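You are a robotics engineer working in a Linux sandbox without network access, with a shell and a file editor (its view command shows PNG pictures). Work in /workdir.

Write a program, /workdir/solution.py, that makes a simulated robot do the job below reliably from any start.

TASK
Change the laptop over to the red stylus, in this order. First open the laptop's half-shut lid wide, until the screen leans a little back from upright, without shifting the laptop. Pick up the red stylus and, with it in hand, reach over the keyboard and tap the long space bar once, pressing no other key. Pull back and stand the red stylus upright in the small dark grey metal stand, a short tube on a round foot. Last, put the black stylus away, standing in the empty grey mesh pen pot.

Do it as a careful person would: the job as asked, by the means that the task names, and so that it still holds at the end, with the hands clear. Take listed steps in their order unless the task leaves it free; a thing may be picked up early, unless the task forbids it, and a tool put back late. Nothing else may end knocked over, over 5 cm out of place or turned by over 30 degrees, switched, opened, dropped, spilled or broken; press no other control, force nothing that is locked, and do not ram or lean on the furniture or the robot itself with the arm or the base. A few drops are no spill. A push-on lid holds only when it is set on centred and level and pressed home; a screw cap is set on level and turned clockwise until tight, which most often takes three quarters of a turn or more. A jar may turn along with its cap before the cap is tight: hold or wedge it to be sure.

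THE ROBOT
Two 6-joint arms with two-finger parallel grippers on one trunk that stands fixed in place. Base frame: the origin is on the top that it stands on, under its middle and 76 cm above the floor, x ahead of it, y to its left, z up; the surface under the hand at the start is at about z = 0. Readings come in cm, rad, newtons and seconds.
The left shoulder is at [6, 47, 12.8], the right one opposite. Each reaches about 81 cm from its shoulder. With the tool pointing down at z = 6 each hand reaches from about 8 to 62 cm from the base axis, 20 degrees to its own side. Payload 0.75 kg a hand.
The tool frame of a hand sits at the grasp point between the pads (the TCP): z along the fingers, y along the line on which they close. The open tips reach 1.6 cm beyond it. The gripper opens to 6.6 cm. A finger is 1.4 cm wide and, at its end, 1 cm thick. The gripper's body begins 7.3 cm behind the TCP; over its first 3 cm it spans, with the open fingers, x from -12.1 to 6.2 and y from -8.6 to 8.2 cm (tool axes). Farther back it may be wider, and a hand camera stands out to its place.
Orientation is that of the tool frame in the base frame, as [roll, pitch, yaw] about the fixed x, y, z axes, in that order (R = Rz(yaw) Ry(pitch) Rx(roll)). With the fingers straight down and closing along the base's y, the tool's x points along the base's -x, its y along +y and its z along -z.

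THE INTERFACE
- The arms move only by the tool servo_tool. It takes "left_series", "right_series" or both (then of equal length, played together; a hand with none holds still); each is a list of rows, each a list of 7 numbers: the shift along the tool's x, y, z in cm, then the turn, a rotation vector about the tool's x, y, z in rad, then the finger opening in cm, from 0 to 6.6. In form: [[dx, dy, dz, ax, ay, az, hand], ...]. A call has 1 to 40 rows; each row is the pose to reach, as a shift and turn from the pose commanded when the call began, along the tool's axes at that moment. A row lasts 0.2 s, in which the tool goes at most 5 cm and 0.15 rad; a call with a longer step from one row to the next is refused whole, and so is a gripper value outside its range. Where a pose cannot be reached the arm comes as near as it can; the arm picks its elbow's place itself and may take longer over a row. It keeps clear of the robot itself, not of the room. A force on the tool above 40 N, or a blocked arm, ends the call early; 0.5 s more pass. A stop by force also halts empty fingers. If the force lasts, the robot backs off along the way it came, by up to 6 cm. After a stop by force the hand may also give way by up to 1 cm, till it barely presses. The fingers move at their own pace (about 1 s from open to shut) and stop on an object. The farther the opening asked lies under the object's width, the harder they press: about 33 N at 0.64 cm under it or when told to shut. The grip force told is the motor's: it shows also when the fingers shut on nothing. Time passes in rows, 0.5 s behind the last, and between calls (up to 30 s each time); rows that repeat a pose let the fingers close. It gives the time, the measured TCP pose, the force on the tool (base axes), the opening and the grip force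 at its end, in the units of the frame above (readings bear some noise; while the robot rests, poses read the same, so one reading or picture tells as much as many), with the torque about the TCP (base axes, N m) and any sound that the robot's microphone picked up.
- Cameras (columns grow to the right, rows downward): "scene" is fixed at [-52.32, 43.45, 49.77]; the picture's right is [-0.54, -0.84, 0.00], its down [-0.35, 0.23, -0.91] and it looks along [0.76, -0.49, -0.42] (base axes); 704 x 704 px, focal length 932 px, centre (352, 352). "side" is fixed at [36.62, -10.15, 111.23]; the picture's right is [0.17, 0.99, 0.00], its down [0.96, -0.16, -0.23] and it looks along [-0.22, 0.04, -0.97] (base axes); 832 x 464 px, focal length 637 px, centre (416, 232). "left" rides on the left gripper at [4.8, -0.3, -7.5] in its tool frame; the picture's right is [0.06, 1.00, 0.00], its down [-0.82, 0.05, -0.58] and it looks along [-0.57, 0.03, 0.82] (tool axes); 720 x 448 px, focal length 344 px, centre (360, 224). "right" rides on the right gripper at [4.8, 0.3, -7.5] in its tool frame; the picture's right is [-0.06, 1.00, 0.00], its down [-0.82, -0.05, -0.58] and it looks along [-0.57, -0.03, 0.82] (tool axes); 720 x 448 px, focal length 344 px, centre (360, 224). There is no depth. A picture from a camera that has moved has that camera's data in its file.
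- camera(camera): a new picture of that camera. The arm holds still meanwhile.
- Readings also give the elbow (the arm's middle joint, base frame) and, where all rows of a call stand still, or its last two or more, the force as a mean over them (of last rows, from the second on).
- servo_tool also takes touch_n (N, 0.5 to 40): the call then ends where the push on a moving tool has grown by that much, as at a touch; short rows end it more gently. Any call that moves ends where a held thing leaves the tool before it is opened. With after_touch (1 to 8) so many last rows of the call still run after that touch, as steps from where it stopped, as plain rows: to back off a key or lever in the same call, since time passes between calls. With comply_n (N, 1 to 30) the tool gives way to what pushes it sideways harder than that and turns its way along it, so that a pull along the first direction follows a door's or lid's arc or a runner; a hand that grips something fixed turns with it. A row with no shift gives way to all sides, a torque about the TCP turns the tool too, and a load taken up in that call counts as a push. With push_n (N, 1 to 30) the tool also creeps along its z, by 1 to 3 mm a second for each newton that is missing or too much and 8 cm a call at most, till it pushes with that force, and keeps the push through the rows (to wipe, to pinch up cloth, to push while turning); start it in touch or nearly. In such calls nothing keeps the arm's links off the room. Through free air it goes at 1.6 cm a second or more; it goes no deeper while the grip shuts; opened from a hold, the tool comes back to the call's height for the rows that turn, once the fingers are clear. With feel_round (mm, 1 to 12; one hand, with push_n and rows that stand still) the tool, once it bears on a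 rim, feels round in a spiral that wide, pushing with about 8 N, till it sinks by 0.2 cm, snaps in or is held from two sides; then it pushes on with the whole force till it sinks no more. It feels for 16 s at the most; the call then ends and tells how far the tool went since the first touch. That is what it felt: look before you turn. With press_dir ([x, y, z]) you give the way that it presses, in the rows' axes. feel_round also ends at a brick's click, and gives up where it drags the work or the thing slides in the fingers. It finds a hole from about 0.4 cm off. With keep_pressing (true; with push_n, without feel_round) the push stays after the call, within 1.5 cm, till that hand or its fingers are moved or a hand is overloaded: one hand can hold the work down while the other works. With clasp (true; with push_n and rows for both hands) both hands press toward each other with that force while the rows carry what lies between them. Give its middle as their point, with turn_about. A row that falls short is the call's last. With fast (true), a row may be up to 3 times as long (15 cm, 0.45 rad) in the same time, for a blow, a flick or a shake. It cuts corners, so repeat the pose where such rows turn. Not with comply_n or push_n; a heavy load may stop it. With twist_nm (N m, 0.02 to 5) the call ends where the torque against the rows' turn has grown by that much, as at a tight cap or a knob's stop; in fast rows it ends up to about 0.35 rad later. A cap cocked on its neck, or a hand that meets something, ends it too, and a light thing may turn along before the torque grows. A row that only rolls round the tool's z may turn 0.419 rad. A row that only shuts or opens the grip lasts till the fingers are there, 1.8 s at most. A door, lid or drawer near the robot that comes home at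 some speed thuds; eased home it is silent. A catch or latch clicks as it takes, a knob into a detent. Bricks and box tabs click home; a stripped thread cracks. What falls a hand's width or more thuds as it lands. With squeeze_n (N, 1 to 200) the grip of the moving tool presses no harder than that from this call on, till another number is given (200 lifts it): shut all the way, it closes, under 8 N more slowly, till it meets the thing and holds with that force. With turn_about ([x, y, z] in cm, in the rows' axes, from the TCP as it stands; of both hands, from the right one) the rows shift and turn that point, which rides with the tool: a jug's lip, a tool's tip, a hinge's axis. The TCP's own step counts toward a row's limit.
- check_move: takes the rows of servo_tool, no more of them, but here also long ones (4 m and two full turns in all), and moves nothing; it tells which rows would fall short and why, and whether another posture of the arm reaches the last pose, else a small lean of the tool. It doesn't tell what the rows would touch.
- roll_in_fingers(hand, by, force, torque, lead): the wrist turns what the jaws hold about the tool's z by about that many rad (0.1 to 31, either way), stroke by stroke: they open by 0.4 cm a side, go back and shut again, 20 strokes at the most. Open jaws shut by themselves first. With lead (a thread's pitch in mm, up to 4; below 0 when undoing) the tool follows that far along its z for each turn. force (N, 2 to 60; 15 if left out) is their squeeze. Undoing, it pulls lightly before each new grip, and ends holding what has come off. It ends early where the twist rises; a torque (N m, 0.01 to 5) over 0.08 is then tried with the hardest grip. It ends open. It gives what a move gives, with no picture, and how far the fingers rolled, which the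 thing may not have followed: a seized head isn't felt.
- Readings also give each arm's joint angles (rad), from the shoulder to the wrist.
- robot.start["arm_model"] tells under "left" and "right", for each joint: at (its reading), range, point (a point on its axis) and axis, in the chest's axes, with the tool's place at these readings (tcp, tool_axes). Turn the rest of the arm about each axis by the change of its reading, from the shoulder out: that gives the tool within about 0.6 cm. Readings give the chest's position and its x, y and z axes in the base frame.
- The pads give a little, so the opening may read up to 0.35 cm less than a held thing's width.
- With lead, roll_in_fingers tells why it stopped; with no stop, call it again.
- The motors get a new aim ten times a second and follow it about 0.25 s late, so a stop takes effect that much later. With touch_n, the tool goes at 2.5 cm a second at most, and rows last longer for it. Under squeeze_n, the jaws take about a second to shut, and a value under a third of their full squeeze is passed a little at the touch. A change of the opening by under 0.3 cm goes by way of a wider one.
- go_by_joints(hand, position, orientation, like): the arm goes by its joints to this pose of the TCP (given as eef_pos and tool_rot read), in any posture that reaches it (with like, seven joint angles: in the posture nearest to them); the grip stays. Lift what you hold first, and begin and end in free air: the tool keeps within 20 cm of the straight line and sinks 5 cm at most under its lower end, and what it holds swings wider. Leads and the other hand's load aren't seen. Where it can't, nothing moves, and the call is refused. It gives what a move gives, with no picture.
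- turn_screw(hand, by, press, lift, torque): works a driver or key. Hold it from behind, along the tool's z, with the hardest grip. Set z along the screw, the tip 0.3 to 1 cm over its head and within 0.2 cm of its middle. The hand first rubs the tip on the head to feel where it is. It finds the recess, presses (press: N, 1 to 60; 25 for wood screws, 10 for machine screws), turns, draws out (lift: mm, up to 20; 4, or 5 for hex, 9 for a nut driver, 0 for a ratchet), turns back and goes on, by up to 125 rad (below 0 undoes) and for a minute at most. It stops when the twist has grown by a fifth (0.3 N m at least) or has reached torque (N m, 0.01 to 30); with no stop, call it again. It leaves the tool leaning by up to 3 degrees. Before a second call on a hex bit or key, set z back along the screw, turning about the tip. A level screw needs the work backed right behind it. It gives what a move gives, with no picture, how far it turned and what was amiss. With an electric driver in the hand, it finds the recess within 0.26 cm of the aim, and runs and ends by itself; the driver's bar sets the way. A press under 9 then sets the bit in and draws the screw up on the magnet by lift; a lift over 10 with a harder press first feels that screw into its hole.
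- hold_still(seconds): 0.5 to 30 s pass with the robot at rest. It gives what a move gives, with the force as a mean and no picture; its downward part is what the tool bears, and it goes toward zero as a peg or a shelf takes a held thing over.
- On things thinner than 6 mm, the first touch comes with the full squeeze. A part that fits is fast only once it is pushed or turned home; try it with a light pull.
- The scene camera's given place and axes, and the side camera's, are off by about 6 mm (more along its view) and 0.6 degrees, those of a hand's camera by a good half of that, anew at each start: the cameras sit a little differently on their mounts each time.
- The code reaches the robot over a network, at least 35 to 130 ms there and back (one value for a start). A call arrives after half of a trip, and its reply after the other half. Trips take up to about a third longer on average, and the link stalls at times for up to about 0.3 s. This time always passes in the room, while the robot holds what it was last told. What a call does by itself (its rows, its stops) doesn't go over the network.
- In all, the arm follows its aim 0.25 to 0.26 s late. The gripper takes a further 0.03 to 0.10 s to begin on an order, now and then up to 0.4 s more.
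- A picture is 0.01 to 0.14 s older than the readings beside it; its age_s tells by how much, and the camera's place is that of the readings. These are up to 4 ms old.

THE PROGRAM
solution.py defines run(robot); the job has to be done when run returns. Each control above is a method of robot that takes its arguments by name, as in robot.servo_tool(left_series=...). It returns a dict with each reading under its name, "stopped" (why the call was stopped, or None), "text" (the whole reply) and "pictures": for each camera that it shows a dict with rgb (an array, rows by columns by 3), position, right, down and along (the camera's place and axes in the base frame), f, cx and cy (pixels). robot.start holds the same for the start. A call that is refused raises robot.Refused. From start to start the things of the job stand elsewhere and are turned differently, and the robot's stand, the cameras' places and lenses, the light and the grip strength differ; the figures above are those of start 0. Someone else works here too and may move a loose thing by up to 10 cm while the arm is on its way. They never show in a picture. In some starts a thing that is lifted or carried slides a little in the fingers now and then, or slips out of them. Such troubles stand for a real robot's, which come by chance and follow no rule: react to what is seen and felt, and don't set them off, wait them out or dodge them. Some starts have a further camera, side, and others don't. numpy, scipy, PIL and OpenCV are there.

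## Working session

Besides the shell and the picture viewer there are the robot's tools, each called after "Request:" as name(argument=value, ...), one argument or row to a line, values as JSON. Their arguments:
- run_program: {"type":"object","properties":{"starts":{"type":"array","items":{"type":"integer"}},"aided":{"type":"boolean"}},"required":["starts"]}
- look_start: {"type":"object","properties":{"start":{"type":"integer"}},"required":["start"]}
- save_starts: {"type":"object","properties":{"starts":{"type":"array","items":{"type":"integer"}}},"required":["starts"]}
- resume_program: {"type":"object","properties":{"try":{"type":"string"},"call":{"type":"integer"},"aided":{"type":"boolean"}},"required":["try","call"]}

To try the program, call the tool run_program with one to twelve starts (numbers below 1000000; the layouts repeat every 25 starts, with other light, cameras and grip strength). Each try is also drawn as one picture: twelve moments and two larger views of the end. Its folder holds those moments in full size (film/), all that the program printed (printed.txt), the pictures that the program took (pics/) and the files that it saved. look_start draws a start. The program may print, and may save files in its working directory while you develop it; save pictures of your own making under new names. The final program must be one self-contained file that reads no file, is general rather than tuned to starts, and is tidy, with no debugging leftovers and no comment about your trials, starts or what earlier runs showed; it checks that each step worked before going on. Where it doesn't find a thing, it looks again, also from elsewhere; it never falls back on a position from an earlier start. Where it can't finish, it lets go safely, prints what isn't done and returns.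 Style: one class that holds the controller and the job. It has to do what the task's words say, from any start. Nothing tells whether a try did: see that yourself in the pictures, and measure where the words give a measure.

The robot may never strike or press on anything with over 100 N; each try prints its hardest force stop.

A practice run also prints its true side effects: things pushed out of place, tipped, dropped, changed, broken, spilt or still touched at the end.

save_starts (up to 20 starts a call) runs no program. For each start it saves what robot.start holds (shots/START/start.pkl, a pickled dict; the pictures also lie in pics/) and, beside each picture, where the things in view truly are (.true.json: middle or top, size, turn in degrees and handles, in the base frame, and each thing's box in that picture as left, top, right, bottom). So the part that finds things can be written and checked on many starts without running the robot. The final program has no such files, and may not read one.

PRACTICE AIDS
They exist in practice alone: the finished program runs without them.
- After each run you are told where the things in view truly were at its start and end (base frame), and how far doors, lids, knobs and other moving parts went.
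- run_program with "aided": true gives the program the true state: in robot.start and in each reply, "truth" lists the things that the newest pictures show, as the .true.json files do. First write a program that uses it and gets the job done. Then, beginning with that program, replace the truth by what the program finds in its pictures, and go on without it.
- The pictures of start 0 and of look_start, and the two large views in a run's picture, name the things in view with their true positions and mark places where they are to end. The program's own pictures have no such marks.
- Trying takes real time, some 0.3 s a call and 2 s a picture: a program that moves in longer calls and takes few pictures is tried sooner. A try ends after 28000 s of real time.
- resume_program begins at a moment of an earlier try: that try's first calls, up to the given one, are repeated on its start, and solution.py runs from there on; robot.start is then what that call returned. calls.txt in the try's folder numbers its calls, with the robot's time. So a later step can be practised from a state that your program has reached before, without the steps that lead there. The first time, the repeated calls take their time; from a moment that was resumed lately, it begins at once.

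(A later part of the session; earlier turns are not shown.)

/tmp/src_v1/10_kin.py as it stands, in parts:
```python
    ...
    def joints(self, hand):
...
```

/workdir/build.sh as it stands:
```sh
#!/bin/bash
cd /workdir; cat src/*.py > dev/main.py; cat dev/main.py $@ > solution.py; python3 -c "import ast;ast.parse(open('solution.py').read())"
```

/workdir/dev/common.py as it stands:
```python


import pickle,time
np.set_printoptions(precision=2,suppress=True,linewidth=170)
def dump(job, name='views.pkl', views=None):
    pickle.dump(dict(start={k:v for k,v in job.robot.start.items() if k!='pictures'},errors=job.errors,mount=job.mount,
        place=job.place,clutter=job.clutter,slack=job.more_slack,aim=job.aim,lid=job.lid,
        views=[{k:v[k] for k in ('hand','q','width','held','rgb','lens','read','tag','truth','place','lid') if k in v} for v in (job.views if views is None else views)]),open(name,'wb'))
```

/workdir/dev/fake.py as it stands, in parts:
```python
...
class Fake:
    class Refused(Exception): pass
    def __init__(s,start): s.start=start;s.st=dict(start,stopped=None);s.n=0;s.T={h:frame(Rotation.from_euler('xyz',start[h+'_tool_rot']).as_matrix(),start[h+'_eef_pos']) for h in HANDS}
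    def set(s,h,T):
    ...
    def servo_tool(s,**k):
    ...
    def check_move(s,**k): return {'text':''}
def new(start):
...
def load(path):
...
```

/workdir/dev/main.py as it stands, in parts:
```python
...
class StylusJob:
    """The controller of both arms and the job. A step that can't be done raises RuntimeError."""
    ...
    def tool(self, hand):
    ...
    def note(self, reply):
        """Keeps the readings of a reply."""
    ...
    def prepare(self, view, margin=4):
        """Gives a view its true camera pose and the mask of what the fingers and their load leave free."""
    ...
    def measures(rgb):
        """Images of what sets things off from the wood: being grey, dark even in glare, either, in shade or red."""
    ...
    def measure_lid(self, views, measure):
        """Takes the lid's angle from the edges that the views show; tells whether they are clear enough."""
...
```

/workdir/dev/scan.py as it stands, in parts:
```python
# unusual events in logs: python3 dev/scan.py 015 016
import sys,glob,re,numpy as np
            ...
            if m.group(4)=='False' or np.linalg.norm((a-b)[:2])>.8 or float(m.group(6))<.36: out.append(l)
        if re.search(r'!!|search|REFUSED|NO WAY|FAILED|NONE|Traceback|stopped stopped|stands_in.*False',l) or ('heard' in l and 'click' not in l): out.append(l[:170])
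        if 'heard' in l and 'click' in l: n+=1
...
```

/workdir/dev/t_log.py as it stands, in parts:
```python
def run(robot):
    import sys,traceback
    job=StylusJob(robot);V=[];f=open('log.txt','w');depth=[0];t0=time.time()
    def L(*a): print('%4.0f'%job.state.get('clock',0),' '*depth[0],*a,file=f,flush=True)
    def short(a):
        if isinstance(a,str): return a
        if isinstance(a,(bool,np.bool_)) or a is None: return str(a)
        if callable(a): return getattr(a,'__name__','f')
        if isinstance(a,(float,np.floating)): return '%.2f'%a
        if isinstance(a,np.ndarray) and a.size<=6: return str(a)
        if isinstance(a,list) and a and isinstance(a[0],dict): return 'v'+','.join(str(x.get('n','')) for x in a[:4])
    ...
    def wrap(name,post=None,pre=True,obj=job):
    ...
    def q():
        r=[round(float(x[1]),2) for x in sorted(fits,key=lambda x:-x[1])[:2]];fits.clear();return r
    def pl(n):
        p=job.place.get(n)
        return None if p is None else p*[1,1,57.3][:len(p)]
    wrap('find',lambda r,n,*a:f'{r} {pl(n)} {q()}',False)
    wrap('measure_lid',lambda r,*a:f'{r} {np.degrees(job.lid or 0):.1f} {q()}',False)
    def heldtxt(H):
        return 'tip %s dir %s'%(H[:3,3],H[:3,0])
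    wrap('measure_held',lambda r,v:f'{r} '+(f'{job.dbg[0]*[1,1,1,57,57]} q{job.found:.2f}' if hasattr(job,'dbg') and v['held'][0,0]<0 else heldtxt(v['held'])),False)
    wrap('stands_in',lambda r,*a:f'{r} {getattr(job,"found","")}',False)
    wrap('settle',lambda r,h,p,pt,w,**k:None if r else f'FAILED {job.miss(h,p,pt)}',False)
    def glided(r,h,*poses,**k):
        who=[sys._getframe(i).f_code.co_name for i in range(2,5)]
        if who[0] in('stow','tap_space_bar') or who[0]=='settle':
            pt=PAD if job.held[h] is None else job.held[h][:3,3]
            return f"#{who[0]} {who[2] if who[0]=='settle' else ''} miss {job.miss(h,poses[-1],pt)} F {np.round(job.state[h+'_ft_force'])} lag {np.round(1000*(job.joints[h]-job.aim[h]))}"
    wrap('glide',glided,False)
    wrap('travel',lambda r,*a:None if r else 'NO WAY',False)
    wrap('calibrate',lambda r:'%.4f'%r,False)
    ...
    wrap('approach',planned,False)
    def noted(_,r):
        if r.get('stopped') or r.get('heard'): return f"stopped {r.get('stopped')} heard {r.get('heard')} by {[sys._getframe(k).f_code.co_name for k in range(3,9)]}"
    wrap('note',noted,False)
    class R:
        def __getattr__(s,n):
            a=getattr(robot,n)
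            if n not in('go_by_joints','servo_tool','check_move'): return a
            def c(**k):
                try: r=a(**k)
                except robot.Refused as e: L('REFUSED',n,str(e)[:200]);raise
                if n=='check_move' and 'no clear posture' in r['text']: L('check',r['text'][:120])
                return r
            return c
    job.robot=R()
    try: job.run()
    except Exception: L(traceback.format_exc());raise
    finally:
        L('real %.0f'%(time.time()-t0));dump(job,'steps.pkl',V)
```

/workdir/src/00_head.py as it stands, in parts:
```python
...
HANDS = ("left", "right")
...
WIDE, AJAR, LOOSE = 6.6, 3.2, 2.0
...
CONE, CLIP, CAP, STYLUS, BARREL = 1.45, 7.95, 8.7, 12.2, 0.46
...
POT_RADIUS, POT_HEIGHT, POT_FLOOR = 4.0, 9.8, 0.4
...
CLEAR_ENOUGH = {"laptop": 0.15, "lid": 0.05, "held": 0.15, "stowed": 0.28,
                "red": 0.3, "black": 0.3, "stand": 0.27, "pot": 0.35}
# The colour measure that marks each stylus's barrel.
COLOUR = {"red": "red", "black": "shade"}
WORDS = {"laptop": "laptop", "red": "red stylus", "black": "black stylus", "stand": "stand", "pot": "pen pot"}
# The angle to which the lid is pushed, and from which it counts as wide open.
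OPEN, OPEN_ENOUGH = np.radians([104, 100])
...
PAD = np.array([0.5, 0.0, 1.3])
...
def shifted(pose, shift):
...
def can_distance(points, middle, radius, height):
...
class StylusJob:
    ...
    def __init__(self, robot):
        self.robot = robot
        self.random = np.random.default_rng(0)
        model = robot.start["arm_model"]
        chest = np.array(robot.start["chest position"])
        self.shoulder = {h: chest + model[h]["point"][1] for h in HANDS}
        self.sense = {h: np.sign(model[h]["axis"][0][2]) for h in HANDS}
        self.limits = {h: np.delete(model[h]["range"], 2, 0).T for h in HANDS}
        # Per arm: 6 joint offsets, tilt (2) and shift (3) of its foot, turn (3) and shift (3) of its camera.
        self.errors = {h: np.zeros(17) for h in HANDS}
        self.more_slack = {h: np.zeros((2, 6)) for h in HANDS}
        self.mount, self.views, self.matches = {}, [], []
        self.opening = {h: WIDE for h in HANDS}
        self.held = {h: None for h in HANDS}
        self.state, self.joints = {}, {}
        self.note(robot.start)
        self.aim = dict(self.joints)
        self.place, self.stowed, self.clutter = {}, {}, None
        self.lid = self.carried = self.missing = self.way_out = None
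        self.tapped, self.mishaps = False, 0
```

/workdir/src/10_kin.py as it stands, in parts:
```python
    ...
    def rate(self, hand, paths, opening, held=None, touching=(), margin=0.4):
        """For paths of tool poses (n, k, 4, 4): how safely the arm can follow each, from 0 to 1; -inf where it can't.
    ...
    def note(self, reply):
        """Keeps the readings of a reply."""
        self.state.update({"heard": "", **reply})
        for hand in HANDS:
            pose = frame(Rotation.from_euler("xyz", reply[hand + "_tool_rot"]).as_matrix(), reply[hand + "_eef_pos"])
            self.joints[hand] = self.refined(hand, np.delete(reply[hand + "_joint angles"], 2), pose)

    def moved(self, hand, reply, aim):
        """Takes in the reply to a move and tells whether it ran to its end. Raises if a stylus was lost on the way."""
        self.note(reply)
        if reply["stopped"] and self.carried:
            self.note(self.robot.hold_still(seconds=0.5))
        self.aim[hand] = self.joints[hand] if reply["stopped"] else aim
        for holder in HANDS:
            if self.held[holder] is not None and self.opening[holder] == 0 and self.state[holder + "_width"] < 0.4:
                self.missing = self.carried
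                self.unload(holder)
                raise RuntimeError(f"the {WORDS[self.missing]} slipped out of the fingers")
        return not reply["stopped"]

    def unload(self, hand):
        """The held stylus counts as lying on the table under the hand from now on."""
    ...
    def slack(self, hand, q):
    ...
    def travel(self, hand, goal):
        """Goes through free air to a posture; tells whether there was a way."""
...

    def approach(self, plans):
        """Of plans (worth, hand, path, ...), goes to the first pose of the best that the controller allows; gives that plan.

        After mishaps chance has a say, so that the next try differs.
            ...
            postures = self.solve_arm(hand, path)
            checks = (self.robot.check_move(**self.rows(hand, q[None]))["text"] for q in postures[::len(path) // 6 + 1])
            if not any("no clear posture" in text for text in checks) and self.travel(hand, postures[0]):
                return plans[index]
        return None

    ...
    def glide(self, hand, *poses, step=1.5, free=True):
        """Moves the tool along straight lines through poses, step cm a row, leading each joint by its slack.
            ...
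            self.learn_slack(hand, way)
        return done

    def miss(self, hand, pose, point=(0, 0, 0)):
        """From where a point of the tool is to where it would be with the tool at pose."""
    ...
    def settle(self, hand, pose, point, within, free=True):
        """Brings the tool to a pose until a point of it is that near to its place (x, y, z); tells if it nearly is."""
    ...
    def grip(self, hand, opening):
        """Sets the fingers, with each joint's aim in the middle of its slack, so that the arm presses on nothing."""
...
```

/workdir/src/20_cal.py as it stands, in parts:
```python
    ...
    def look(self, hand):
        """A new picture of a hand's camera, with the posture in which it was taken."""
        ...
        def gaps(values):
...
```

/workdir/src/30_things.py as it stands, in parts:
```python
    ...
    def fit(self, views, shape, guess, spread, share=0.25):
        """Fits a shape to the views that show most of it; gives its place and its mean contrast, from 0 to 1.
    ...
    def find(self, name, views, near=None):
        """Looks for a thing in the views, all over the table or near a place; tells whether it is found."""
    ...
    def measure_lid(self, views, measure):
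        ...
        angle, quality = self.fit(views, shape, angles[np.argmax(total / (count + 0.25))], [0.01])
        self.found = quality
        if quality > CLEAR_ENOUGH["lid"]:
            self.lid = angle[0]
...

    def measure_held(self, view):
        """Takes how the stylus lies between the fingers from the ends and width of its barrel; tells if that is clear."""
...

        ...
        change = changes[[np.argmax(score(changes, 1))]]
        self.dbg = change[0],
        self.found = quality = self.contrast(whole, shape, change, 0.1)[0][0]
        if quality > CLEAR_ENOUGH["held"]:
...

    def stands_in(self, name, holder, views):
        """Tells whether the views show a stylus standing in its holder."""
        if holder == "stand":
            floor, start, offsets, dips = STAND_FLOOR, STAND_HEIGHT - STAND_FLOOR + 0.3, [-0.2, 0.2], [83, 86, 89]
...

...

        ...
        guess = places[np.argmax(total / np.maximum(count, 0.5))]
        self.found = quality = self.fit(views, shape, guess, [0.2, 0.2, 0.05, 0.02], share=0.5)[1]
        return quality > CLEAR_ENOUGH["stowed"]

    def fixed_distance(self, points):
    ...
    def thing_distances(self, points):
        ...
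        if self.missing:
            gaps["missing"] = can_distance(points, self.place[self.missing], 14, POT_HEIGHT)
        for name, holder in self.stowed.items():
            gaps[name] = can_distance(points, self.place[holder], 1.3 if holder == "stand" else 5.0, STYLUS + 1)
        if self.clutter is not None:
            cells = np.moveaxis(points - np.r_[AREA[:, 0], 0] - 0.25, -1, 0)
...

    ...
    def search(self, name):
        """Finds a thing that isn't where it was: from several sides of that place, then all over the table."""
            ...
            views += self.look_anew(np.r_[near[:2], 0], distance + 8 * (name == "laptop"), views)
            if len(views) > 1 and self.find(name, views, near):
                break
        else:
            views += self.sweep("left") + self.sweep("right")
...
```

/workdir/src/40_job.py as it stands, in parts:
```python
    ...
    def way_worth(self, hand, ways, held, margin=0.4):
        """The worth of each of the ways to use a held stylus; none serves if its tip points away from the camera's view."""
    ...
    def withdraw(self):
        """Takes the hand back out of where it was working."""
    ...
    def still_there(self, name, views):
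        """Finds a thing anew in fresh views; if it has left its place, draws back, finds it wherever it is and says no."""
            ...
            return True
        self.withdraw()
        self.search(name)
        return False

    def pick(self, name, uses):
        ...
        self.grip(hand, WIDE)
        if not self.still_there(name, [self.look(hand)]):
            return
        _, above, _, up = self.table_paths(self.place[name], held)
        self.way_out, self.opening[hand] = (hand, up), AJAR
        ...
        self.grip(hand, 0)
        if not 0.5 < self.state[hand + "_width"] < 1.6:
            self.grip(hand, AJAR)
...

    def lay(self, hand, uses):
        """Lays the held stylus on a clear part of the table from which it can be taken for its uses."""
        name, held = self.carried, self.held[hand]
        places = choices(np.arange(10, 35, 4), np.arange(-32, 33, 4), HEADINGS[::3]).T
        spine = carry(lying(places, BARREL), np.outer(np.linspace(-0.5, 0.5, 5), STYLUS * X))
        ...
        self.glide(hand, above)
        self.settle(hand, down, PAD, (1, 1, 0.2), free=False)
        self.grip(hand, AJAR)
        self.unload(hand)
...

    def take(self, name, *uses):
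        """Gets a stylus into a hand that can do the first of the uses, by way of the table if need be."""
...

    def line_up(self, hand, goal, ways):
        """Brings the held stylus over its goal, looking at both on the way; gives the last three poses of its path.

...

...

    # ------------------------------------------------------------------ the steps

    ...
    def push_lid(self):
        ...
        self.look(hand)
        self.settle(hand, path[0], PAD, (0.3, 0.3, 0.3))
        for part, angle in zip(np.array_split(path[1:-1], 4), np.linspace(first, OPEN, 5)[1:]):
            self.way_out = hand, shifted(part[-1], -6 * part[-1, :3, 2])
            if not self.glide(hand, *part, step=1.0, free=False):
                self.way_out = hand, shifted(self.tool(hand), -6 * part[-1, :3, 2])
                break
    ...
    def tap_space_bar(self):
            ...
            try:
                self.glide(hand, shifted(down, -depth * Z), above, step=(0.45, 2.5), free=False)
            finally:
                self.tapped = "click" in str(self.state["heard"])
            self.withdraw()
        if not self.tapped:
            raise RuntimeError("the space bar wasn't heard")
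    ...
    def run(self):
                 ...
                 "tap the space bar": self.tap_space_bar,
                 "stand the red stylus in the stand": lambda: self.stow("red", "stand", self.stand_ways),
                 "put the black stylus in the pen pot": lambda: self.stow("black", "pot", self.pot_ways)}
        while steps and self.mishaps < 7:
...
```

Request:
resume_program(
  try="022_start115",
  call=164,
)

```text
start 115: the program ran to its end; ended at 219 s after 14 calls; force stops 0; side effects: none; picture: runs/023_start115/film.png
truly, at the start (base frame, cm): laptop lid middle [42.2, 10.2, 7.8], turned to 35.0 degrees (shut 0.0, open 105.0); stylus middle [8.6, 6.5, 0.5], turned 72.0 degrees; space bar middle [39.5, 12.3, 1.1], slid to -0.0 (shut 0.0, open 0.1); stylus stand top [19.7, -8.1, 0.8], turned 145.0 degrees; stylus middle [8.9, 19.9, 0.5], turned -115.0 degrees; pens top [44.8, -18.9, 0.4], turned -140.0 degrees; mug middle [33.0, -46.0, 5.3], turned 115.0 degrees; coaster middle [33.8, -47.6, 0.3], turned -90.0 degrees; left ctrl key middle [38.6, 22.3, 1.1], slid to -0.0 (shut 0.0, open 0.1); fn key middle [38.8, 19.9, 1.1], slid to -0.0 (shut 0.0, open 0.1); left alt key middle [39.0, 18.0, 1.1], slid to -0.0 (shut 0.0, open 0.1); teaspoon middle [35.0, -55.5, 0.7], turned -6.0 degrees; left shift key middle [40.6, 21.8, 1.1], slid to -0.0 (shut 0.0, open 0.1); letter z key middle [40.9, 18.7, 1.1], slid to -0.0 (shut 0.0, open 0.1); trackpad middle [33.5, 9.4, 0.8], slid to -0.0 (shut 0.0, open 0.1); letter x key middle [41.0, 16.8, 1.1], slid to -0.0 (shut 0.0, open 0.1)
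truly, at the end (base frame, cm): laptop lid middle [54.2, 11.2, 11.7], turned to 103.8 degrees (shut 0.0, open 105.0); stylus middle [20.1, -7.8, 6.9], turned 60.0 degrees; space bar middle [39.5, 12.3, 1.1], slid to -0.0 (shut 0.0, open 0.1); stylus stand top [19.7, -8.0, 0.8], turned 145.0 degrees; stylus middle [8.9, 19.9, 0.5], turned -115.0 degrees; pens top [44.8, -18.9, 0.4], turned -140.0 degrees; trackpad middle [33.5, 9.4, 0.8], slid to -0.0 (shut 0.0, open 0.1); stylus stand middle [19.7, -8.0, 2.5], turned 145.0 degrees; left ctrl key middle [38.6, 22.3, 1.1], slid to -0.0 (shut 0.0, open 0.1); fn key middle [38.8, 19.9, 1.1], slid to -0.0 (shut 0.0, open 0.1); left alt key middle [39.0, 18.0, 1.1], slid to -0.0 (shut 0.0, open 0.1); left shift key middle [40.6, 21.8, 1.1], slid to -0.0 (shut 0.0, open 0.1); letter z key middle [40.9, 18.7, 1.1], slid to -0.0 (shut 0.0, open 0.1); letter x key middle [41.0, 16.8, 1.1], slid to -0.0 (shut 0.0, open 0.1); charging plug middle [30.0, 52.6, 0.4], turned -180.0 degrees; letter c key middle [41.2, 14.9, 1.1], slid to -0.0 (shut 0.0, open 0.1)
truly, parts that move: laptop lid turns from 0 (shut) to 105 (open) degrees: 35 at the start, 35 to 103.8 on the way, 103.8 at the end; space bar slides from 0 (shut) to 1 (open) mm: -0 at the start, -0 to -0 on the way, -0 at the end; left ctrl key slides from 0 (shut) to 1 (open) mm: -0 at the start, -0 to -0 on the way, -0 at the end; fn key slides from 0 (shut) to 1 (open) mm: -0 at the start, -0 to -0 on the way, -0 at the end; left alt key slides from 0 (shut) to 1 (open) mm: -0 at the start, -0 to -0 on the way, -0 at the end; left shift key slides from 0 (shut) to 1 (open) mm: -0 at the start, -0 to -0 on the way, -0 at the end; letter z key slides from 0 (shut) to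 1 (open) mm: -0 at the start, -0 to -0 on the way, -0 at the end; trackpad slides from 0 (shut) to 1 (open) mm: -0 at the start, -0 to -0 on the way, -0 at the end
right [8.22, 19.15, 4.64] [1.613, 0.85, 0.0, 0.963, -0.356, 0.796, 0.628]
[[0, 0, 0]] every row is in reach
[[0, 0, -1]] every row is in reach
[[0, 0, -2]] every row is in reach
[[0, 0, -3]] right hand would fall short: row 1 (row 1: the arm would meet the robot's body; short by 1.0 cm and 0.0 rad; another posture of the arm reaches the last pose)
[[0, 0, -4]] right hand would fall short: row 1 (row 1: the arm would meet the robot's body; short by 2.0 cm and 0.0 rad; another posture of the arm reaches the last pose)
[[0, 0, -1], [0, 0, -2], [0, 0, -3], [0, 0, -4]] right hand would fall short: row 3, 4 (row 3: the arm would meet the robot's body; short by 1.0 cm and 0.0 rad; another posture of the arm reaches the last pose)
[[1, 0, -3]] every row is in reach
[[-1, 0, -3]] right hand would fall short: row 1 (row 1: the arm would meet the robot's body; short by 2.2 cm and 0.0 rad; another posture of the arm reaches the last pose)
[[0, 1, -3]] every row is in reach
[[0, -1, -3]] right hand would fall short: row 1 (row 1: the arm would meet the robot's body; short by 1.4 cm and 0.0 rad; another posture of the arm reaches the last pose)
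[[-1, 0, 0]] right hand would fall short: row 1 (row 1: the arm would meet the robot's body; short by 0.4 cm and 0.0 rad; another posture of the arm reaches the last pose)
[[-2, 0, 0]] right hand would fall short: row 1 (row 1: the arm would meet the robot's body; short by 1.4 cm and 0.0 rad; another posture of the arm reaches the last pose)
[[2, 0, -3]] every row is in reach
clock: 218.6
left_eef_pos: [29.93, 47.15, 32.98]
left_tool_rot: [3.14, 0.005, 3.141]
left_ft_force: [3.1, -0.7, -1.6]
left_torque: [-0.02, -0.16, -0.02]
left_width: 6.62
left_grasp_force: 0.0
left_joint angles: [-0.005, -0.344, 0.0, 1.578, -0.002, 1.902, -0.005]
left_elbow: [1.3, 47.02, 43.28]
right_eef_pos: [8.19, 19.36, 3.12]
right_tool_rot: [3.138, 0.621, -1.979]
right_ft_force: [0.1, 4.8, 5.5]
right_torque: [-0.32, 0.05, -0.11]
right_width: 3.2
right_grasp_force: 0.0
right_joint angles: [1.6
```

```bash
cd /workdir; cat > solution.py <<'E'
import numpy as np
from scipy.spatial.transform import Rotation
def run(robot):
    s=robot.start
    h='right'
    R=Rotation.from_euler('xyz',s[h+'_tool_rot']).as_matrix()
    def rows(ds): return {h+'_series':[list(R.T@np.array(d,float))+[0,0,0,3.2] for d in ds]}
    c=robot.check_move(**rows([[-2,0,0]]));print({k:v for k,v in c.items() if k!='pictures'})
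    r=robot.servo_tool(**rows([[-z,0,0] for z in (1,2,3,4,5)]));print(r[h+'_eef_pos'],r['stopped'],[k for k in r if not k.startswith(('left','right'))]);print([l for l in r['text'].split('\n') if not l.startswith(('left_','right_'))])
    r=robot.servo_tool(**rows([[z,0,0] for z in (1,2,3,4,5)]));print(r[h+'_eef_pos'],r['stopped'])
E
```

```text
(no output)
```

Request:
resume_program(
  try="022_start115",
  call=164,
)

```text
start 115: the program ran to its end; ended at 219 s after 3 calls; force stops 0; side effects: none; picture: runs/024_start115/film.png
truly, at the start (base frame, cm): laptop lid middle [42.2, 10.2, 7.8], turned to 35.0 degrees (shut 0.0, open 105.0); stylus middle [8.6, 6.5, 0.5], turned 72.0 degrees; space bar middle [39.5, 12.3, 1.1], slid to -0.0 (shut 0.0, open 0.1); stylus stand top [19.7, -8.1, 0.8], turned 145.0 degrees; stylus middle [8.9, 19.9, 0.5], turned -115.0 degrees; pens top [44.8, -18.9, 0.4], turned -140.0 degrees; mug middle [33.0, -46.0, 5.3], turned 115.0 degrees; coaster middle [33.8, -47.6, 0.3], turned -90.0 degrees; left ctrl key middle [38.6, 22.3, 1.1], slid to -0.0 (shut 0.0, open 0.1); fn key middle [38.8, 19.9, 1.1], slid to -0.0 (shut 0.0, open 0.1); left alt key middle [39.0, 18.0, 1.1], slid to -0.0 (shut 0.0, open 0.1); teaspoon middle [35.0, -55.5, 0.7], turned -6.0 degrees; left shift key middle [40.6, 21.8, 1.1], slid to -0.0 (shut 0.0, open 0.1); letter z key middle [40.9, 18.7, 1.1], slid to -0.0 (shut 0.0, open 0.1); trackpad middle [33.5, 9.4, 0.8], slid to -0.0 (shut 0.0, open 0.1); letter x key middle [41.0, 16.8, 1.1], slid to -0.0 (shut 0.0, open 0.1)
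truly, at the end (base frame, cm): laptop lid middle [54.2, 11.2, 11.7], turned to 103.8 degrees (shut 0.0, open 105.0); stylus middle [20.1, -7.8, 6.9], turned 60.0 degrees; space bar middle [39.5, 12.3, 1.1], slid to -0.0 (shut 0.0, open 0.1); stylus stand top [19.7, -8.0, 0.8], turned 145.0 degrees; stylus middle [8.9, 19.9, 0.5], turned -115.0 degrees; pens top [44.8, -18.9, 0.4], turned -140.0 degrees; trackpad middle [33.5, 9.4, 0.8], slid to -0.0 (shut 0.0, open 0.1); left ctrl key middle [38.6, 22.3, 1.1], slid to -0.0 (shut 0.0, open 0.1); fn key middle [38.8, 19.9, 1.1], slid to -0.0 (shut 0.0, open 0.1); left alt key middle [39.0, 18.0, 1.1], slid to -0.0 (shut 0.0, open 0.1); stylus stand middle [19.7, -8.0, 2.5], turned 145.0 degrees; left shift key middle [40.6, 21.8, 1.1], slid to -0.0 (shut 0.0, open 0.1); letter z key middle [40.9, 18.7, 1.1], slid to -0.0 (shut 0.0, open 0.1); letter x key middle [41.0, 16.8, 1.1], slid to -0.0 (shut 0.0, open 0.1); letter c key middle [41.2, 14.9, 1.1], slid to -0.0 (shut 0.0, open 0.1); letter v key middle [41.4, 13.0, 1.1], slid to -0.0 (shut 0.0, open 0.1)
truly, parts that move: laptop lid turns from 0 (shut) to 105 (open) degrees: 35 at the start, 35 to 103.8 on the way, 103.8 at the end; space bar slides from 0 (shut) to 1 (open) mm: -0 at the start, -0 to -0 on the way, -0 at the end; left ctrl key slides from 0 (shut) to 1 (open) mm: -0 at the start, -0 to -0 on the way, -0 at the end; fn key slides from 0 (shut) to 1 (open) mm: -0 at the start, -0 to -0 on the way, -0 at the end; left alt key slides from 0 (shut) to 1 (open) mm: -0 at the start, -0 to -0 on the way, -0 at the end; left shift key slides from 0 (shut) to 1 (open) mm: -0 at the start, -0 to -0 on the way, -0 at the end; letter z key slides from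 0 (shut) to 1 (open) mm: -0 at the start, -0 to -0 on the way, -0 at the end; trackpad slides from 0 (shut) to 1 (open) mm: -0 at the start, -0 to -0 on the way, -0 at the end
{'stopped': None, 'text': "right hand would fall short: row 1 (row 1: the arm would meet the robot's body; short by 1.4 cm and 0.0 rad; another posture of the arm reaches the last pose)", 'right hand would fall short': "row 1 (row 1: the arm would meet the robot's body; short by 1.4 cm and 0.0 rad; another posture of the arm reaches the last pose)"}
[7.85, 19.15, 4.67] None ['stopped', 'text', 'clock', 'chest position', 'chest axes', 'pictures']
['clock: 217.1', "right hand out of reach, approached as far as the arm can: row 1 (row 1: the arm would meet the robot's body; short by 0.4 cm and 0.0 rad)", "right joints allow a turn about the tool's z of: [2.269, -0.873]", 'chest position: [0.0, 0.0, 12.81]', 'chest axes: [[1.0, 0.0, 0.0], [0.0, 1.0, 0.0], [0.0, 0.0, 1.0]]']
[12.5, 19.14, 4.67] None
```

```bash
cd /workdir
cd dev; cat sv.py; python3 sv.py 3 430 022_start103:18 022_start104:18 022_start105:18 022_start106:18 022_start107:18 022_start110:18
```

```text
# sv.py cols w run:n,n,n run:n ... : shows views by number
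import sys,pickle,numpy as np
sys.path.insert(0,'/workdir/dev')
from mont import mont
vs=[];tags=[]
for a in sys.argv[3:]:
    r,ns=a.split(':')
    d=pickle.load(open('/workdir/runs/%s/steps.pkl'%r,'rb'))
    for n in ns.split(','):
        v=d['views'][int(n)];vs.append(np.ascontiguousarray(v['rgb'][...,::-1]));tags.append(r+' '+v.get('tag',''))
mont(vs,'/tmp/a.png',int(sys.argv[1]),int(sys.argv[2]),tags)
```

View /tmp/a.png

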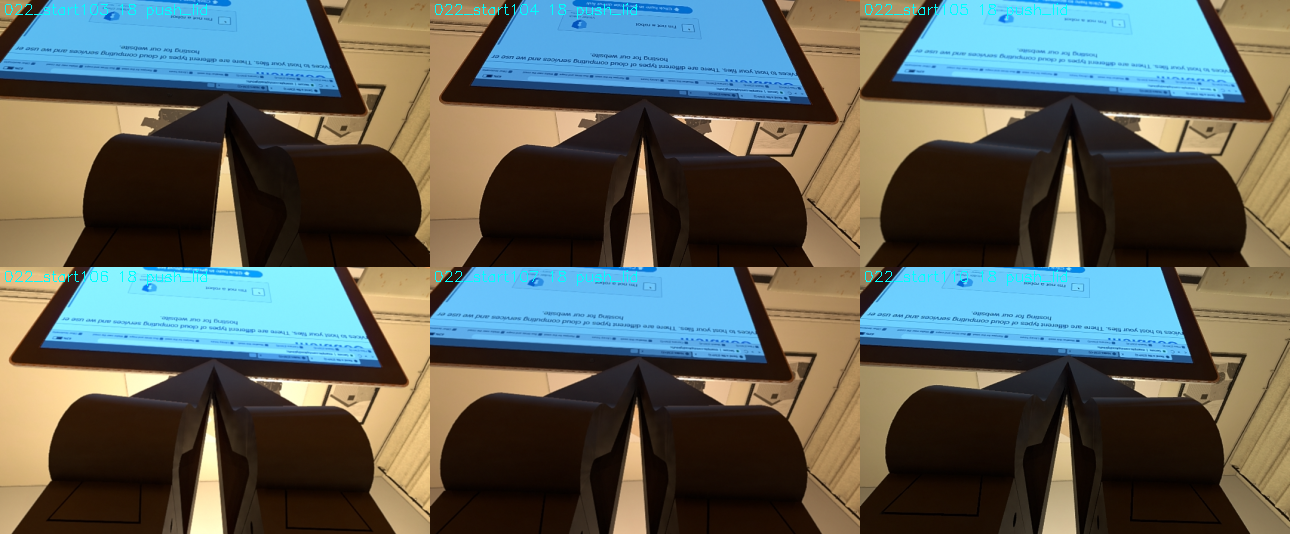

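```bash
cd /workdir/dev; cat > g2.py <<'E'
from fake import *
import glob
for f in sorted(glob.glob('/workdir/runs/01[456]*/steps.pkl')+glob.glob('/workdir/runs/022*/steps.pkl')):
    d=pickle.load(open(f,'rb'));job=new(d['start']);job.errors=d['errors'];job.mount=d['mount']
    v=[v for v in d['views'] if 'push_lid' in v['tag']][0];v.update(job.measures(v['rgb']));job.prepare(v)
    out=[]
    for sh in ([0,0,0],[3,0,0],[-3,0,0],[0,4,0],[0,0,.2]):
        job.place=dict(v['place']);job.place['laptop']=job.place['laptop']+sh;job.lid=v['lid']
        ok=job.measure_lid([v],'shade');out.append('%5.1f q%.2f'%(np.degrees(job.lid-v['lid']),job.found))
    print(f.split('/')[-2],*out,sep=' | ')
E
python3 g2.py
```

```text
014_start0 |  -0.1 q0.37 |   4.4 q0.16 |  -4.3 q0.52 |   0.2 q0.22 |   4.4 q0.13
014_start17 |   0.6 q0.34 |   4.9 q0.18 |  -4.9 q0.33 |   0.3 q0.26 |   3.2 q0.13
014_start2 |   0.1 q0.39 |   4.8 q0.25 |  -4.7 q0.36 |   0.4 q0.29 |   2.9 q0.13
014_start9 |   0.4 q0.33 |   4.6 q0.21 |  -4.7 q0.36 |   0.2 q0.29 |   3.0 q0.13
015_start33 |   0.4 q0.39 |   5.1 q0.21 |  -4.6 q0.37 |   0.4 q0.30 |   2.9 q0.12
015_start36 |   0.2 q0.38 |   5.0 q0.23 |  -4.6 q0.45 |   0.6 q0.27 |   2.9 q0.12
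015_start37 |  -0.9 q0.57 |   3.5 q0.21 |  -5.3 q0.27 |  -0.4 q0.18 |   2.3 q0.10
015_start38 |  -0.0 q0.31 |   4.2 q0.14 |  -4.5 q0.48 |   0.1 q0.19 |   2.9 q0.14
015_start45 |   0.2 q0.44 |   5.2 q0.23 |  -4.7 q0.35 |   0.5 q0.28 |   4.3 q0.08
015_start47 |   0.2 q0.35 |   4.5 q0.20 |  -4.4 q0.58 |   0.4 q0.24 |   4.5 q0.13
015_start49 |   0.0 q0.38 |   4.5 q0.24 |  -4.3 q0.41 |   0.1 q0.28 |   3.7 q0.12
015_start51 |  -0.2 q0.32 |   3.6 q0.17 |  -4.5 q0.40 |  -0.3 q0.19 |   3.8 q0.09
016_start37 |  -0.7 q0.48 |   3.6 q0.19 |  -5.1 q0.30 |  -0.7 q0.23 |   1.5 q0.14
016_start38 |   0.6 q0.31 |   3.8 q0.19 |  -4.6 q0.53 |  -0.2 q0.21 |   4.4 q0.14
016_start47 |   0.1 q0.31 |   4.1 q0.25 |  -4.5 q0.61 |  -0.0 q0.27 |   2.9 q0.12
022_start103 |  -0.0 q0.59 |   4.7 q0.20 |  -4.4 q0.23 |   0.4 q0.26 |   2.1 q0.13
022_start104 |   0.4 q0.37 |   5.0 q0.27 |  -4.6 q0.36 |   0.4 q0.27 | -19.4 q0.16
022_start105 |  -0.1 q0.40 |   4.4 q0.24 |  -4.8 q0.42 |   0.2 q0.28 |   2.7 q0.16
022_start106 |   0.4 q0.35 |   4.3 q0.21 |  -4.4 q0.38 |   0.2 q0.29 |   3.0 q0.12
022_start107 |  -0.3 q0.65 |   4.4 q0.16 |  -4.3 q0.24 |   0.1 q0.23 |   1.6 q0.15
022_start110 |  -0.2 q0.58 |  -6.7 q0.15 |  -4.2 q0.25 |   0.2 q0.23 |   1.7 q0.17
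022_start114 |   0.6 q0.36 |   3.9 q0.20 |  -4.1 q0.44 |   0.0 q0.25 |   2.8 q0.13
022_start115 |  -0.2 q0.41 |   4.8 q0.23 |  -5.3 q0.42 |   0.0 q0.32 |   4.0 q0.12
```

```bash
cd /workdir; cp -r src dev/src_v2; python3 - <<'E'
import re
def sub(f,a,b):
    s=open(f).read();assert s.count(a)==1,(f,a,s.count(a));open(f,'w').write(s.replace(a,b))
H,K,C,T,J=['src/'+n for n in('00_head.py','10_kin.py','20_cal.py','30_things.py','40_job.py')]
sub(H,'''COLOUR = {"red": "red", "black": "shade"}
''','''COLOUR = {"red": "red", "black": "shade"}
HOLDER = {"red": "stand", "black": "pot"}
''')
sub(H,'''        self.state, self.joints = {}, {}
''','''        self.width, self.joints, self.heard = {}, {}, ""
''')
sub(H,'self.place, self.stowed, self.clutter = {}, {}, None','self.place, self.stowed, self.clutter = {}, set(), None')
sub(K,'''        self.state.update({"heard": "", **reply})
        for hand in HANDS:
''','''        self.heard += str(reply.get("heard", ""))
        for hand in HANDS:
            self.width[hand] = reply[hand + "_width"]
''')
sub(K,'''        self.aim[hand] = self.joints[hand] if reply["stopped"] else aim
''','''        done = not reply["stopped"] and "out of reach" not in reply["text"]
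        self.aim[hand] = aim if done else self.joints[hand] - self.slack(hand, self.joints[hand]).mean(0)
''')
sub(K,'self.state[holder + "_width"] < 0.4','self.width[holder] < 0.4')
sub(K,'        return not reply["stopped"]\n','        return done\n')
sub(K,'''            checks = (self.robot.check_move(**self.rows(hand, q[None]))["text"] for q in postures[::len(path) // 6 + 1])
            if not any("no clear posture" in text for text in checks) and self.travel(hand, postures[0]):
                return plans[index]
''','''            if any("no clear posture" in self.verdict(hand, q[None]) for q in postures[::len(path) // 6 + 1]):
                continue
            if self.travel(hand, postures[0]) and "fall short" not in self.verdict(hand, postures):
                return plans[index]
''')
sub(K,'''    def approach(self, plans):
''','''    def verdict(self, hand, postures):
        """What the controller says of going through postures from where the hand is."""
        return self.robot.check_move(**self.rows(hand, postures))["text"]

    def approach(self, plans):
''')
sub(C,'self.state[hand + "_width"]','self.width[hand]')
sub(T,'''        self.found = quality
        if quality > CLEAR_ENOUGH["lid"]:''','''        if quality > CLEAR_ENOUGH["lid"]:''')
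sub(T,'''        self.dbg = change[0],
        self.found = quality = self.contrast''','''        quality = self.contrast''')
sub(T,'''    def stands_in(self, name, holder, views):
        """Tells whether the views show a stylus standing in its holder."""
''','''    def stands_in(self, name, views):
        """Tells whether the views show a stylus standing in its holder; it then counts as stowed."""
        holder = HOLDER[name]
''')
sub(T,'''        self.found = quality = self.fit(views, shape, guess, [0.2, 0.2, 0.05, 0.02], share=0.5)[1]
        return quality > CLEAR_ENOUGH["stowed"]
''','''        if self.fit(views, shape, guess, [0.2, 0.2, 0.05, 0.02], share=0.5)[1] > CLEAR_ENOUGH["stowed"]:
            self.stowed.add(name)
        return name in self.stowed
''')
sub(T,'''self.place[self.missing], 14, POT_HEIGHT)
        for name, holder in self.stowed.items():
            gaps[name] = can_distance(points, self.place[holder], 1.3 if holder == "stand" else 5.0, STYLUS + 1)
''','''self.place[self.missing], 14, STYLUS + 1)
        for name in self.stowed:
            gaps[name] = can_distance(points, self.place[HOLDER[name]], 1.3 if name == "red" else 5.0, STYLUS + 1)
''')
sub(T,'''            if len(views) > 1 and self.find(name, views, near):
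                break
''','''            if len(views) > 1 and (name in HOLDER and self.stands_in(name, views) or self.find(name, views, near)):
                break
''')
sub(J,'''        if not 0.5 < self.state[hand + "_width"] < 1.6:''','''        if not 0.5 < self.width[hand] < 1.6:''')
sub(J,'''        name, held = self.carried, self.held[hand]
        places = choices''','''        self.withdraw()
        name, held = self.carried, self.held[hand]
        places = choices''')
sub(J,'''        self.settle(hand, down, PAD, (1, 1, 0.2), free=False)
''','''        if not self.settle(hand, down, PAD, (1, 1, 0.3), free=False):
            raise RuntimeError(f"the {WORDS[name]} didn't get down to the table")
''')
a=open(J).read();i=a.index('    def line_up');j=a.index('    # ------------------------------------------------------------------ the steps')
a=a[:i]+'''    def line_up(self, hand, goal, ways, *later):
        """Brings the held stylus over its goal, looking at both on the way; gives the last three poses of its path.

        Gives None if that must be begun anew; a stylus that is badly held is laid down first.
        """
        held = self.held[hand]
        plan = self.approach(list(zip(self.way_worth(hand, ways, held), itertools.repeat(hand), ways(held)[0], itertools.count())))
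        for within in (0.4, 0.4 if goal == "pot" else 0.12):
            if plan is None or not self.measure_held(view := self.look(hand)):
                self.lay(hand, (ways, *later))
                return None
            if not self.still_there(goal, [view]):
                return None
            paths, _, touching = ways(self.held[hand])
            path = paths[plan[3]]
            if self.rate(hand, path[None, 1:], LOOSE, self.held[hand], touching, margin=0.1)[0] < 0:
                return None
            if not self.way_out:
                self.glide(hand, path[1])
            self.way_out = hand, path[1]
            if not self.settle(hand, path[2], self.held[hand][:3, 3], (within, within, 0.3)):
                return None
        return path[2:]

    def bring(self, name, goal, *uses):
        """Takes a stylus and lines it up over its goal. Gives the hand and its poses: over the goal, at it, and out."""
        for _ in range(5):
            hand = self.take(name, uses)
            poses = self.line_up(hand, goal, *uses)
            if poses is not None:
                return hand, poses
            self.withdraw()
        raise RuntimeError(f"the {WORDS[name]} can't be brought to the {WORDS[goal]}")

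    def stow(self, name, ways):
        """Lowers a stylus into its holder, unless it is in there, lets go of it and sees that it stands."""
        if name in self.stowed:
            return
        holder = HOLDER[name]
        hand, (above, down, out) = self.bring(name, holder, ways)
        tip = self.held[hand][:3, 3]
        for share in np.linspace(0, 1, 5)[1:]:
            pose = above + share * (down - above)
            if not self.glide(hand, pose, step=0.4, free=False) or self.miss(hand, pose, tip)[2] < -0.55:
                raise RuntimeError(f"the {WORDS[name]} didn't go into the {WORDS[holder]}")
        self.grip(hand, LOOSE if holder == "pot" else AJAR)
        self.unload(hand)
        self.way_out = hand, out
        self.withdraw()
        self.grip(hand, WIDE)
        if not self.stands_in(name, [self.look(hand)]):
            self.search(name)
        if name not in self.stowed:
            raise RuntimeError(f"the {WORDS[name]} fell beside the {WORDS[holder]}")

'''+a[j:]
open(J,'w').write(a)
sub(J,'def take(self, name, *uses):','def take(self, name, uses):')
sub(J,'''        self.look(hand)
        self.settle(hand, path[0], PAD, (0.3, 0.3, 0.3))
''','''        self.settle(hand, path[0], PAD, (0.3, 0.3, 0.3))
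        if not self.measure_lid([self.look(hand)], "shade") or abs(self.lid - first) > 0.04:
            self.missing = "laptop"
            raise RuntimeError("the lid isn't where it was")
''')
sub(J,'''            try:
                self.glide(hand, shifted(down, -depth * Z), above, step=(0.45, 2.5), free=False)
            finally:
                self.tapped = "click" in str(self.state["heard"])
''','''            try:
                self.heard = ""
                self.glide(hand, shifted(down, -depth * Z), above, step=(0.45, 2.5), free=False)
            finally:
                self.tapped = "click" in self.heard
''')
sub(J,'self.stow("red", "stand", self.stand_ways)','self.stow("red", self.stand_ways)')
sub(J,'self.stow("black", "pot", self.pot_ways)','self.stow("black", self.pot_ways)')
E
grep -n "self.state\|self.found" src/*.py; python3 -V
```

```text
Python 3.13.15
```

```bash
cd /workdir; python3 - <<'E'
def sub(f,a,b):
    s=open(f).read();assert s.count(a)>=1,(f,a,s.count(a));open(f,'w').write(s.replace(a,b))
F='dev/t_log.py'
sub(F,"job=StylusJob(robot);V=[]","job=StylusJob(robot);job.state=dict(robot.start);V=[]")
sub(F,"    def noted(_,r):\n","    def noted(_,r):\n        job.state.update(r)\n        if 'out of reach' in r['text']: return 'SHORT '+[l for l in r['text'].split('\\n') if 'out of reach' in l][0][:160]\n")
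sub(F,"""    wrap('measure_held',lambda r,v:f'{r} '+(f'{job.dbg[0]*[1,1,1,57,57]} q{job.found:.2f}' if hasattr(job,'dbg') and v['held'][0,0]<0 else heldtxt(v['held'])),False)
    wrap('stands_in',lambda r,*a:f'{r} {getattr(job,"found","")}',False)
""","""    last=[None];con=job.contrast
    def con2(*a):
        r=con(*a);last[0]=(a[2][0],r[0][0]);return r
    job.contrast=con2
    wrap('measure_held',lambda r,v:f'{r} '+(f'{last[0][0]*[1,1,1,57,57]} q{last[0][1]:.2f}' if v['held'][0,0]<0 else heldtxt(v['held'])),False)
    wrap('stands_in',lambda r,*a:f'{r} {q()[0]:.2f}',False)
""")
sub(F,"'no clear posture' in r['text']: L('check',r['text'][:120])","('no clear posture' in r['text'] or len(list(k.values())[0])>1 and 'fall short' in r['text']): L('check',len(list(k.values())[0]),r['text'][:120])")
sub(F,"    try: job.run()\n","    if 'faults' in globals(): faults(job,robot,L)\n    try: job.run()\n")
sub('dev/scan.py',"!!|search|","!!|search|SHORT|FAULT|")
E
cat > dev/faults.py <<'E'


def faults(job,robot,L):
    """practice only: false memories of places, and fingers opened while carrying"""
    rng=np.random.default_rng(int(abs(sum(robot.start['right_eef_pos'])*1e4+sum(robot.start['left_ft_force'])*1e3))+SEED)
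    def shake(name):
        a=rng.uniform(0,6.3);d=rng.uniform(4,10) if name!='laptop' else 4
        if name=='laptop': a=rng.uniform(2,4.3)
        p=job.place[name].copy();p[:2]+=d*np.array([np.cos(a),np.sin(a)])
        if name in HOLDER: p[2]+=rng.uniform(-.6,.6)
        L('FAULT moved',name,job.place[name],'believed',p);job.place[name]=p
    if 'move' in MODE:
        ft=job.find_things
        def ft2():
            ft()
            for n in WORDS:
                if n!='laptop' or rng.random()<.3: shake(n)
        job.find_things=ft2
    if 'late' in MODE:
        st=job.still_there;seen=set()
        def st2(name,views):
            if name!='laptop' and name not in seen:
                seen.add(name);L('FAULT skipped look',name);return True
            return st(name,views)
        job.still_there=st2
    if 'drop' in MODE:
        mv=job.moved;left={n:int(rng.integers(1,DROPMAX)) for n in HOLDER}
        def mv2(hand,reply,aim):
            n=job.carried
            if n and job.held[hand] is not None and job.opening[hand]==0:
                left[n]-=1
                if left[n]==0:
                    job.note(reply)
                    L('FAULT drop',n,'tip',(job.tool(hand)@job.held[hand])[:3,3],'dir',(job.tool(hand)@job.held[hand])[:3,0])
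                    robot.servo_tool(**{hand+'_series':[[0]*6+[2.5]]*3})
                    reply=robot.servo_tool(**{hand+'_series':[[0]*6+[0]]*3})
            return mv(hand,reply,aim)
        job.moved=mv2
E
echo "MODE,SEED,DROPMAX=('move',),0,9" > dev/mode.py; ./build.sh dev/common.py dev/faults.py dev/mode.py dev/t_log.py; sed -i 's/self.st=dict(start,stopped=None)/XX/; s/s.st=dict(start,stopped=None)/s.st=dict(start,stopped=None,text="")/' dev/fake.py; cat dev/dry.py | head -40
```

```text
from fake import *
L=pickle.load(open('layouts.pkl','rb'));mount=pickle.load(open('../runs/008_start5/steps.pkl','rb'))['mount']
for s in map(int,sys.argv[1:]):
    d=L[s];job=new(pickle.load(open(f'../shots/{s}/start.pkl','rb')));job.mount=mount;t=time.time();log=[]
    def ft():
        job.place={n:np.r_[p[:2],np.radians(p[2]+180)] for n,p in zip(('red','black'),d['sty'])}
        job.place.update(stand=np.array(d['stand']),pot=np.array(d['pot']),laptop=np.r_[d['laptop'],np.radians(5)]);job.lid=np.radians(35)
        g=np.stack(np.mgrid[:76,:116,:28],-1)+np.r_[AREA[:,0],0]+.25;l=np.array(d['laptop'])
        job.clutter=np.minimum(can_distance(g,l+[-7,-57],6,10.5),box_distance(g,lying(np.r_[l+[-27.5,-36],0]),-np.array([6,3.5,4]),np.array([6,3.5,4])))
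    job.find_things=ft;job.look=lambda h:{};job.measure_held=job.measure_lid=job.find=job.stands_in=lambda *a:True
    ap=job.approach
    def approach(plans):
        r=ap(plans);who=sys._getframe(1).f_code.co_name
        if r is None: log.append(who+':NONE')
        elif who=='pick':
            g=[k for k in GRASPS if np.allclose(grasp(*k),r[3])][0];log.append(f'pick {r[1][0]}{g[0]}{"c"*(g[1]>8)}{"B"*g[2]}')
        elif who=='lay': log.append(f'lay{r[3][:2].astype(int)}')
        elif who=='line_up':
            tip=(r[2][3]@job.held[r[1]])[2,3];log.append(f'{r[0]:.1f}z{tip:.1f}')
        elif who=='push_lid': log.append(f'lid {r[1][0]}{r[0]:.1f}')
        return r
    job.approach=approach
    import io,contextlib
    b=io.StringIO()
    with contextlib.redirect_stdout(b): job.run()
    print(s,*log,'|',b.getvalue().replace('All steps are done.','').strip()[:300],'%.0fs'%(time.time()-t),flush=True)
```

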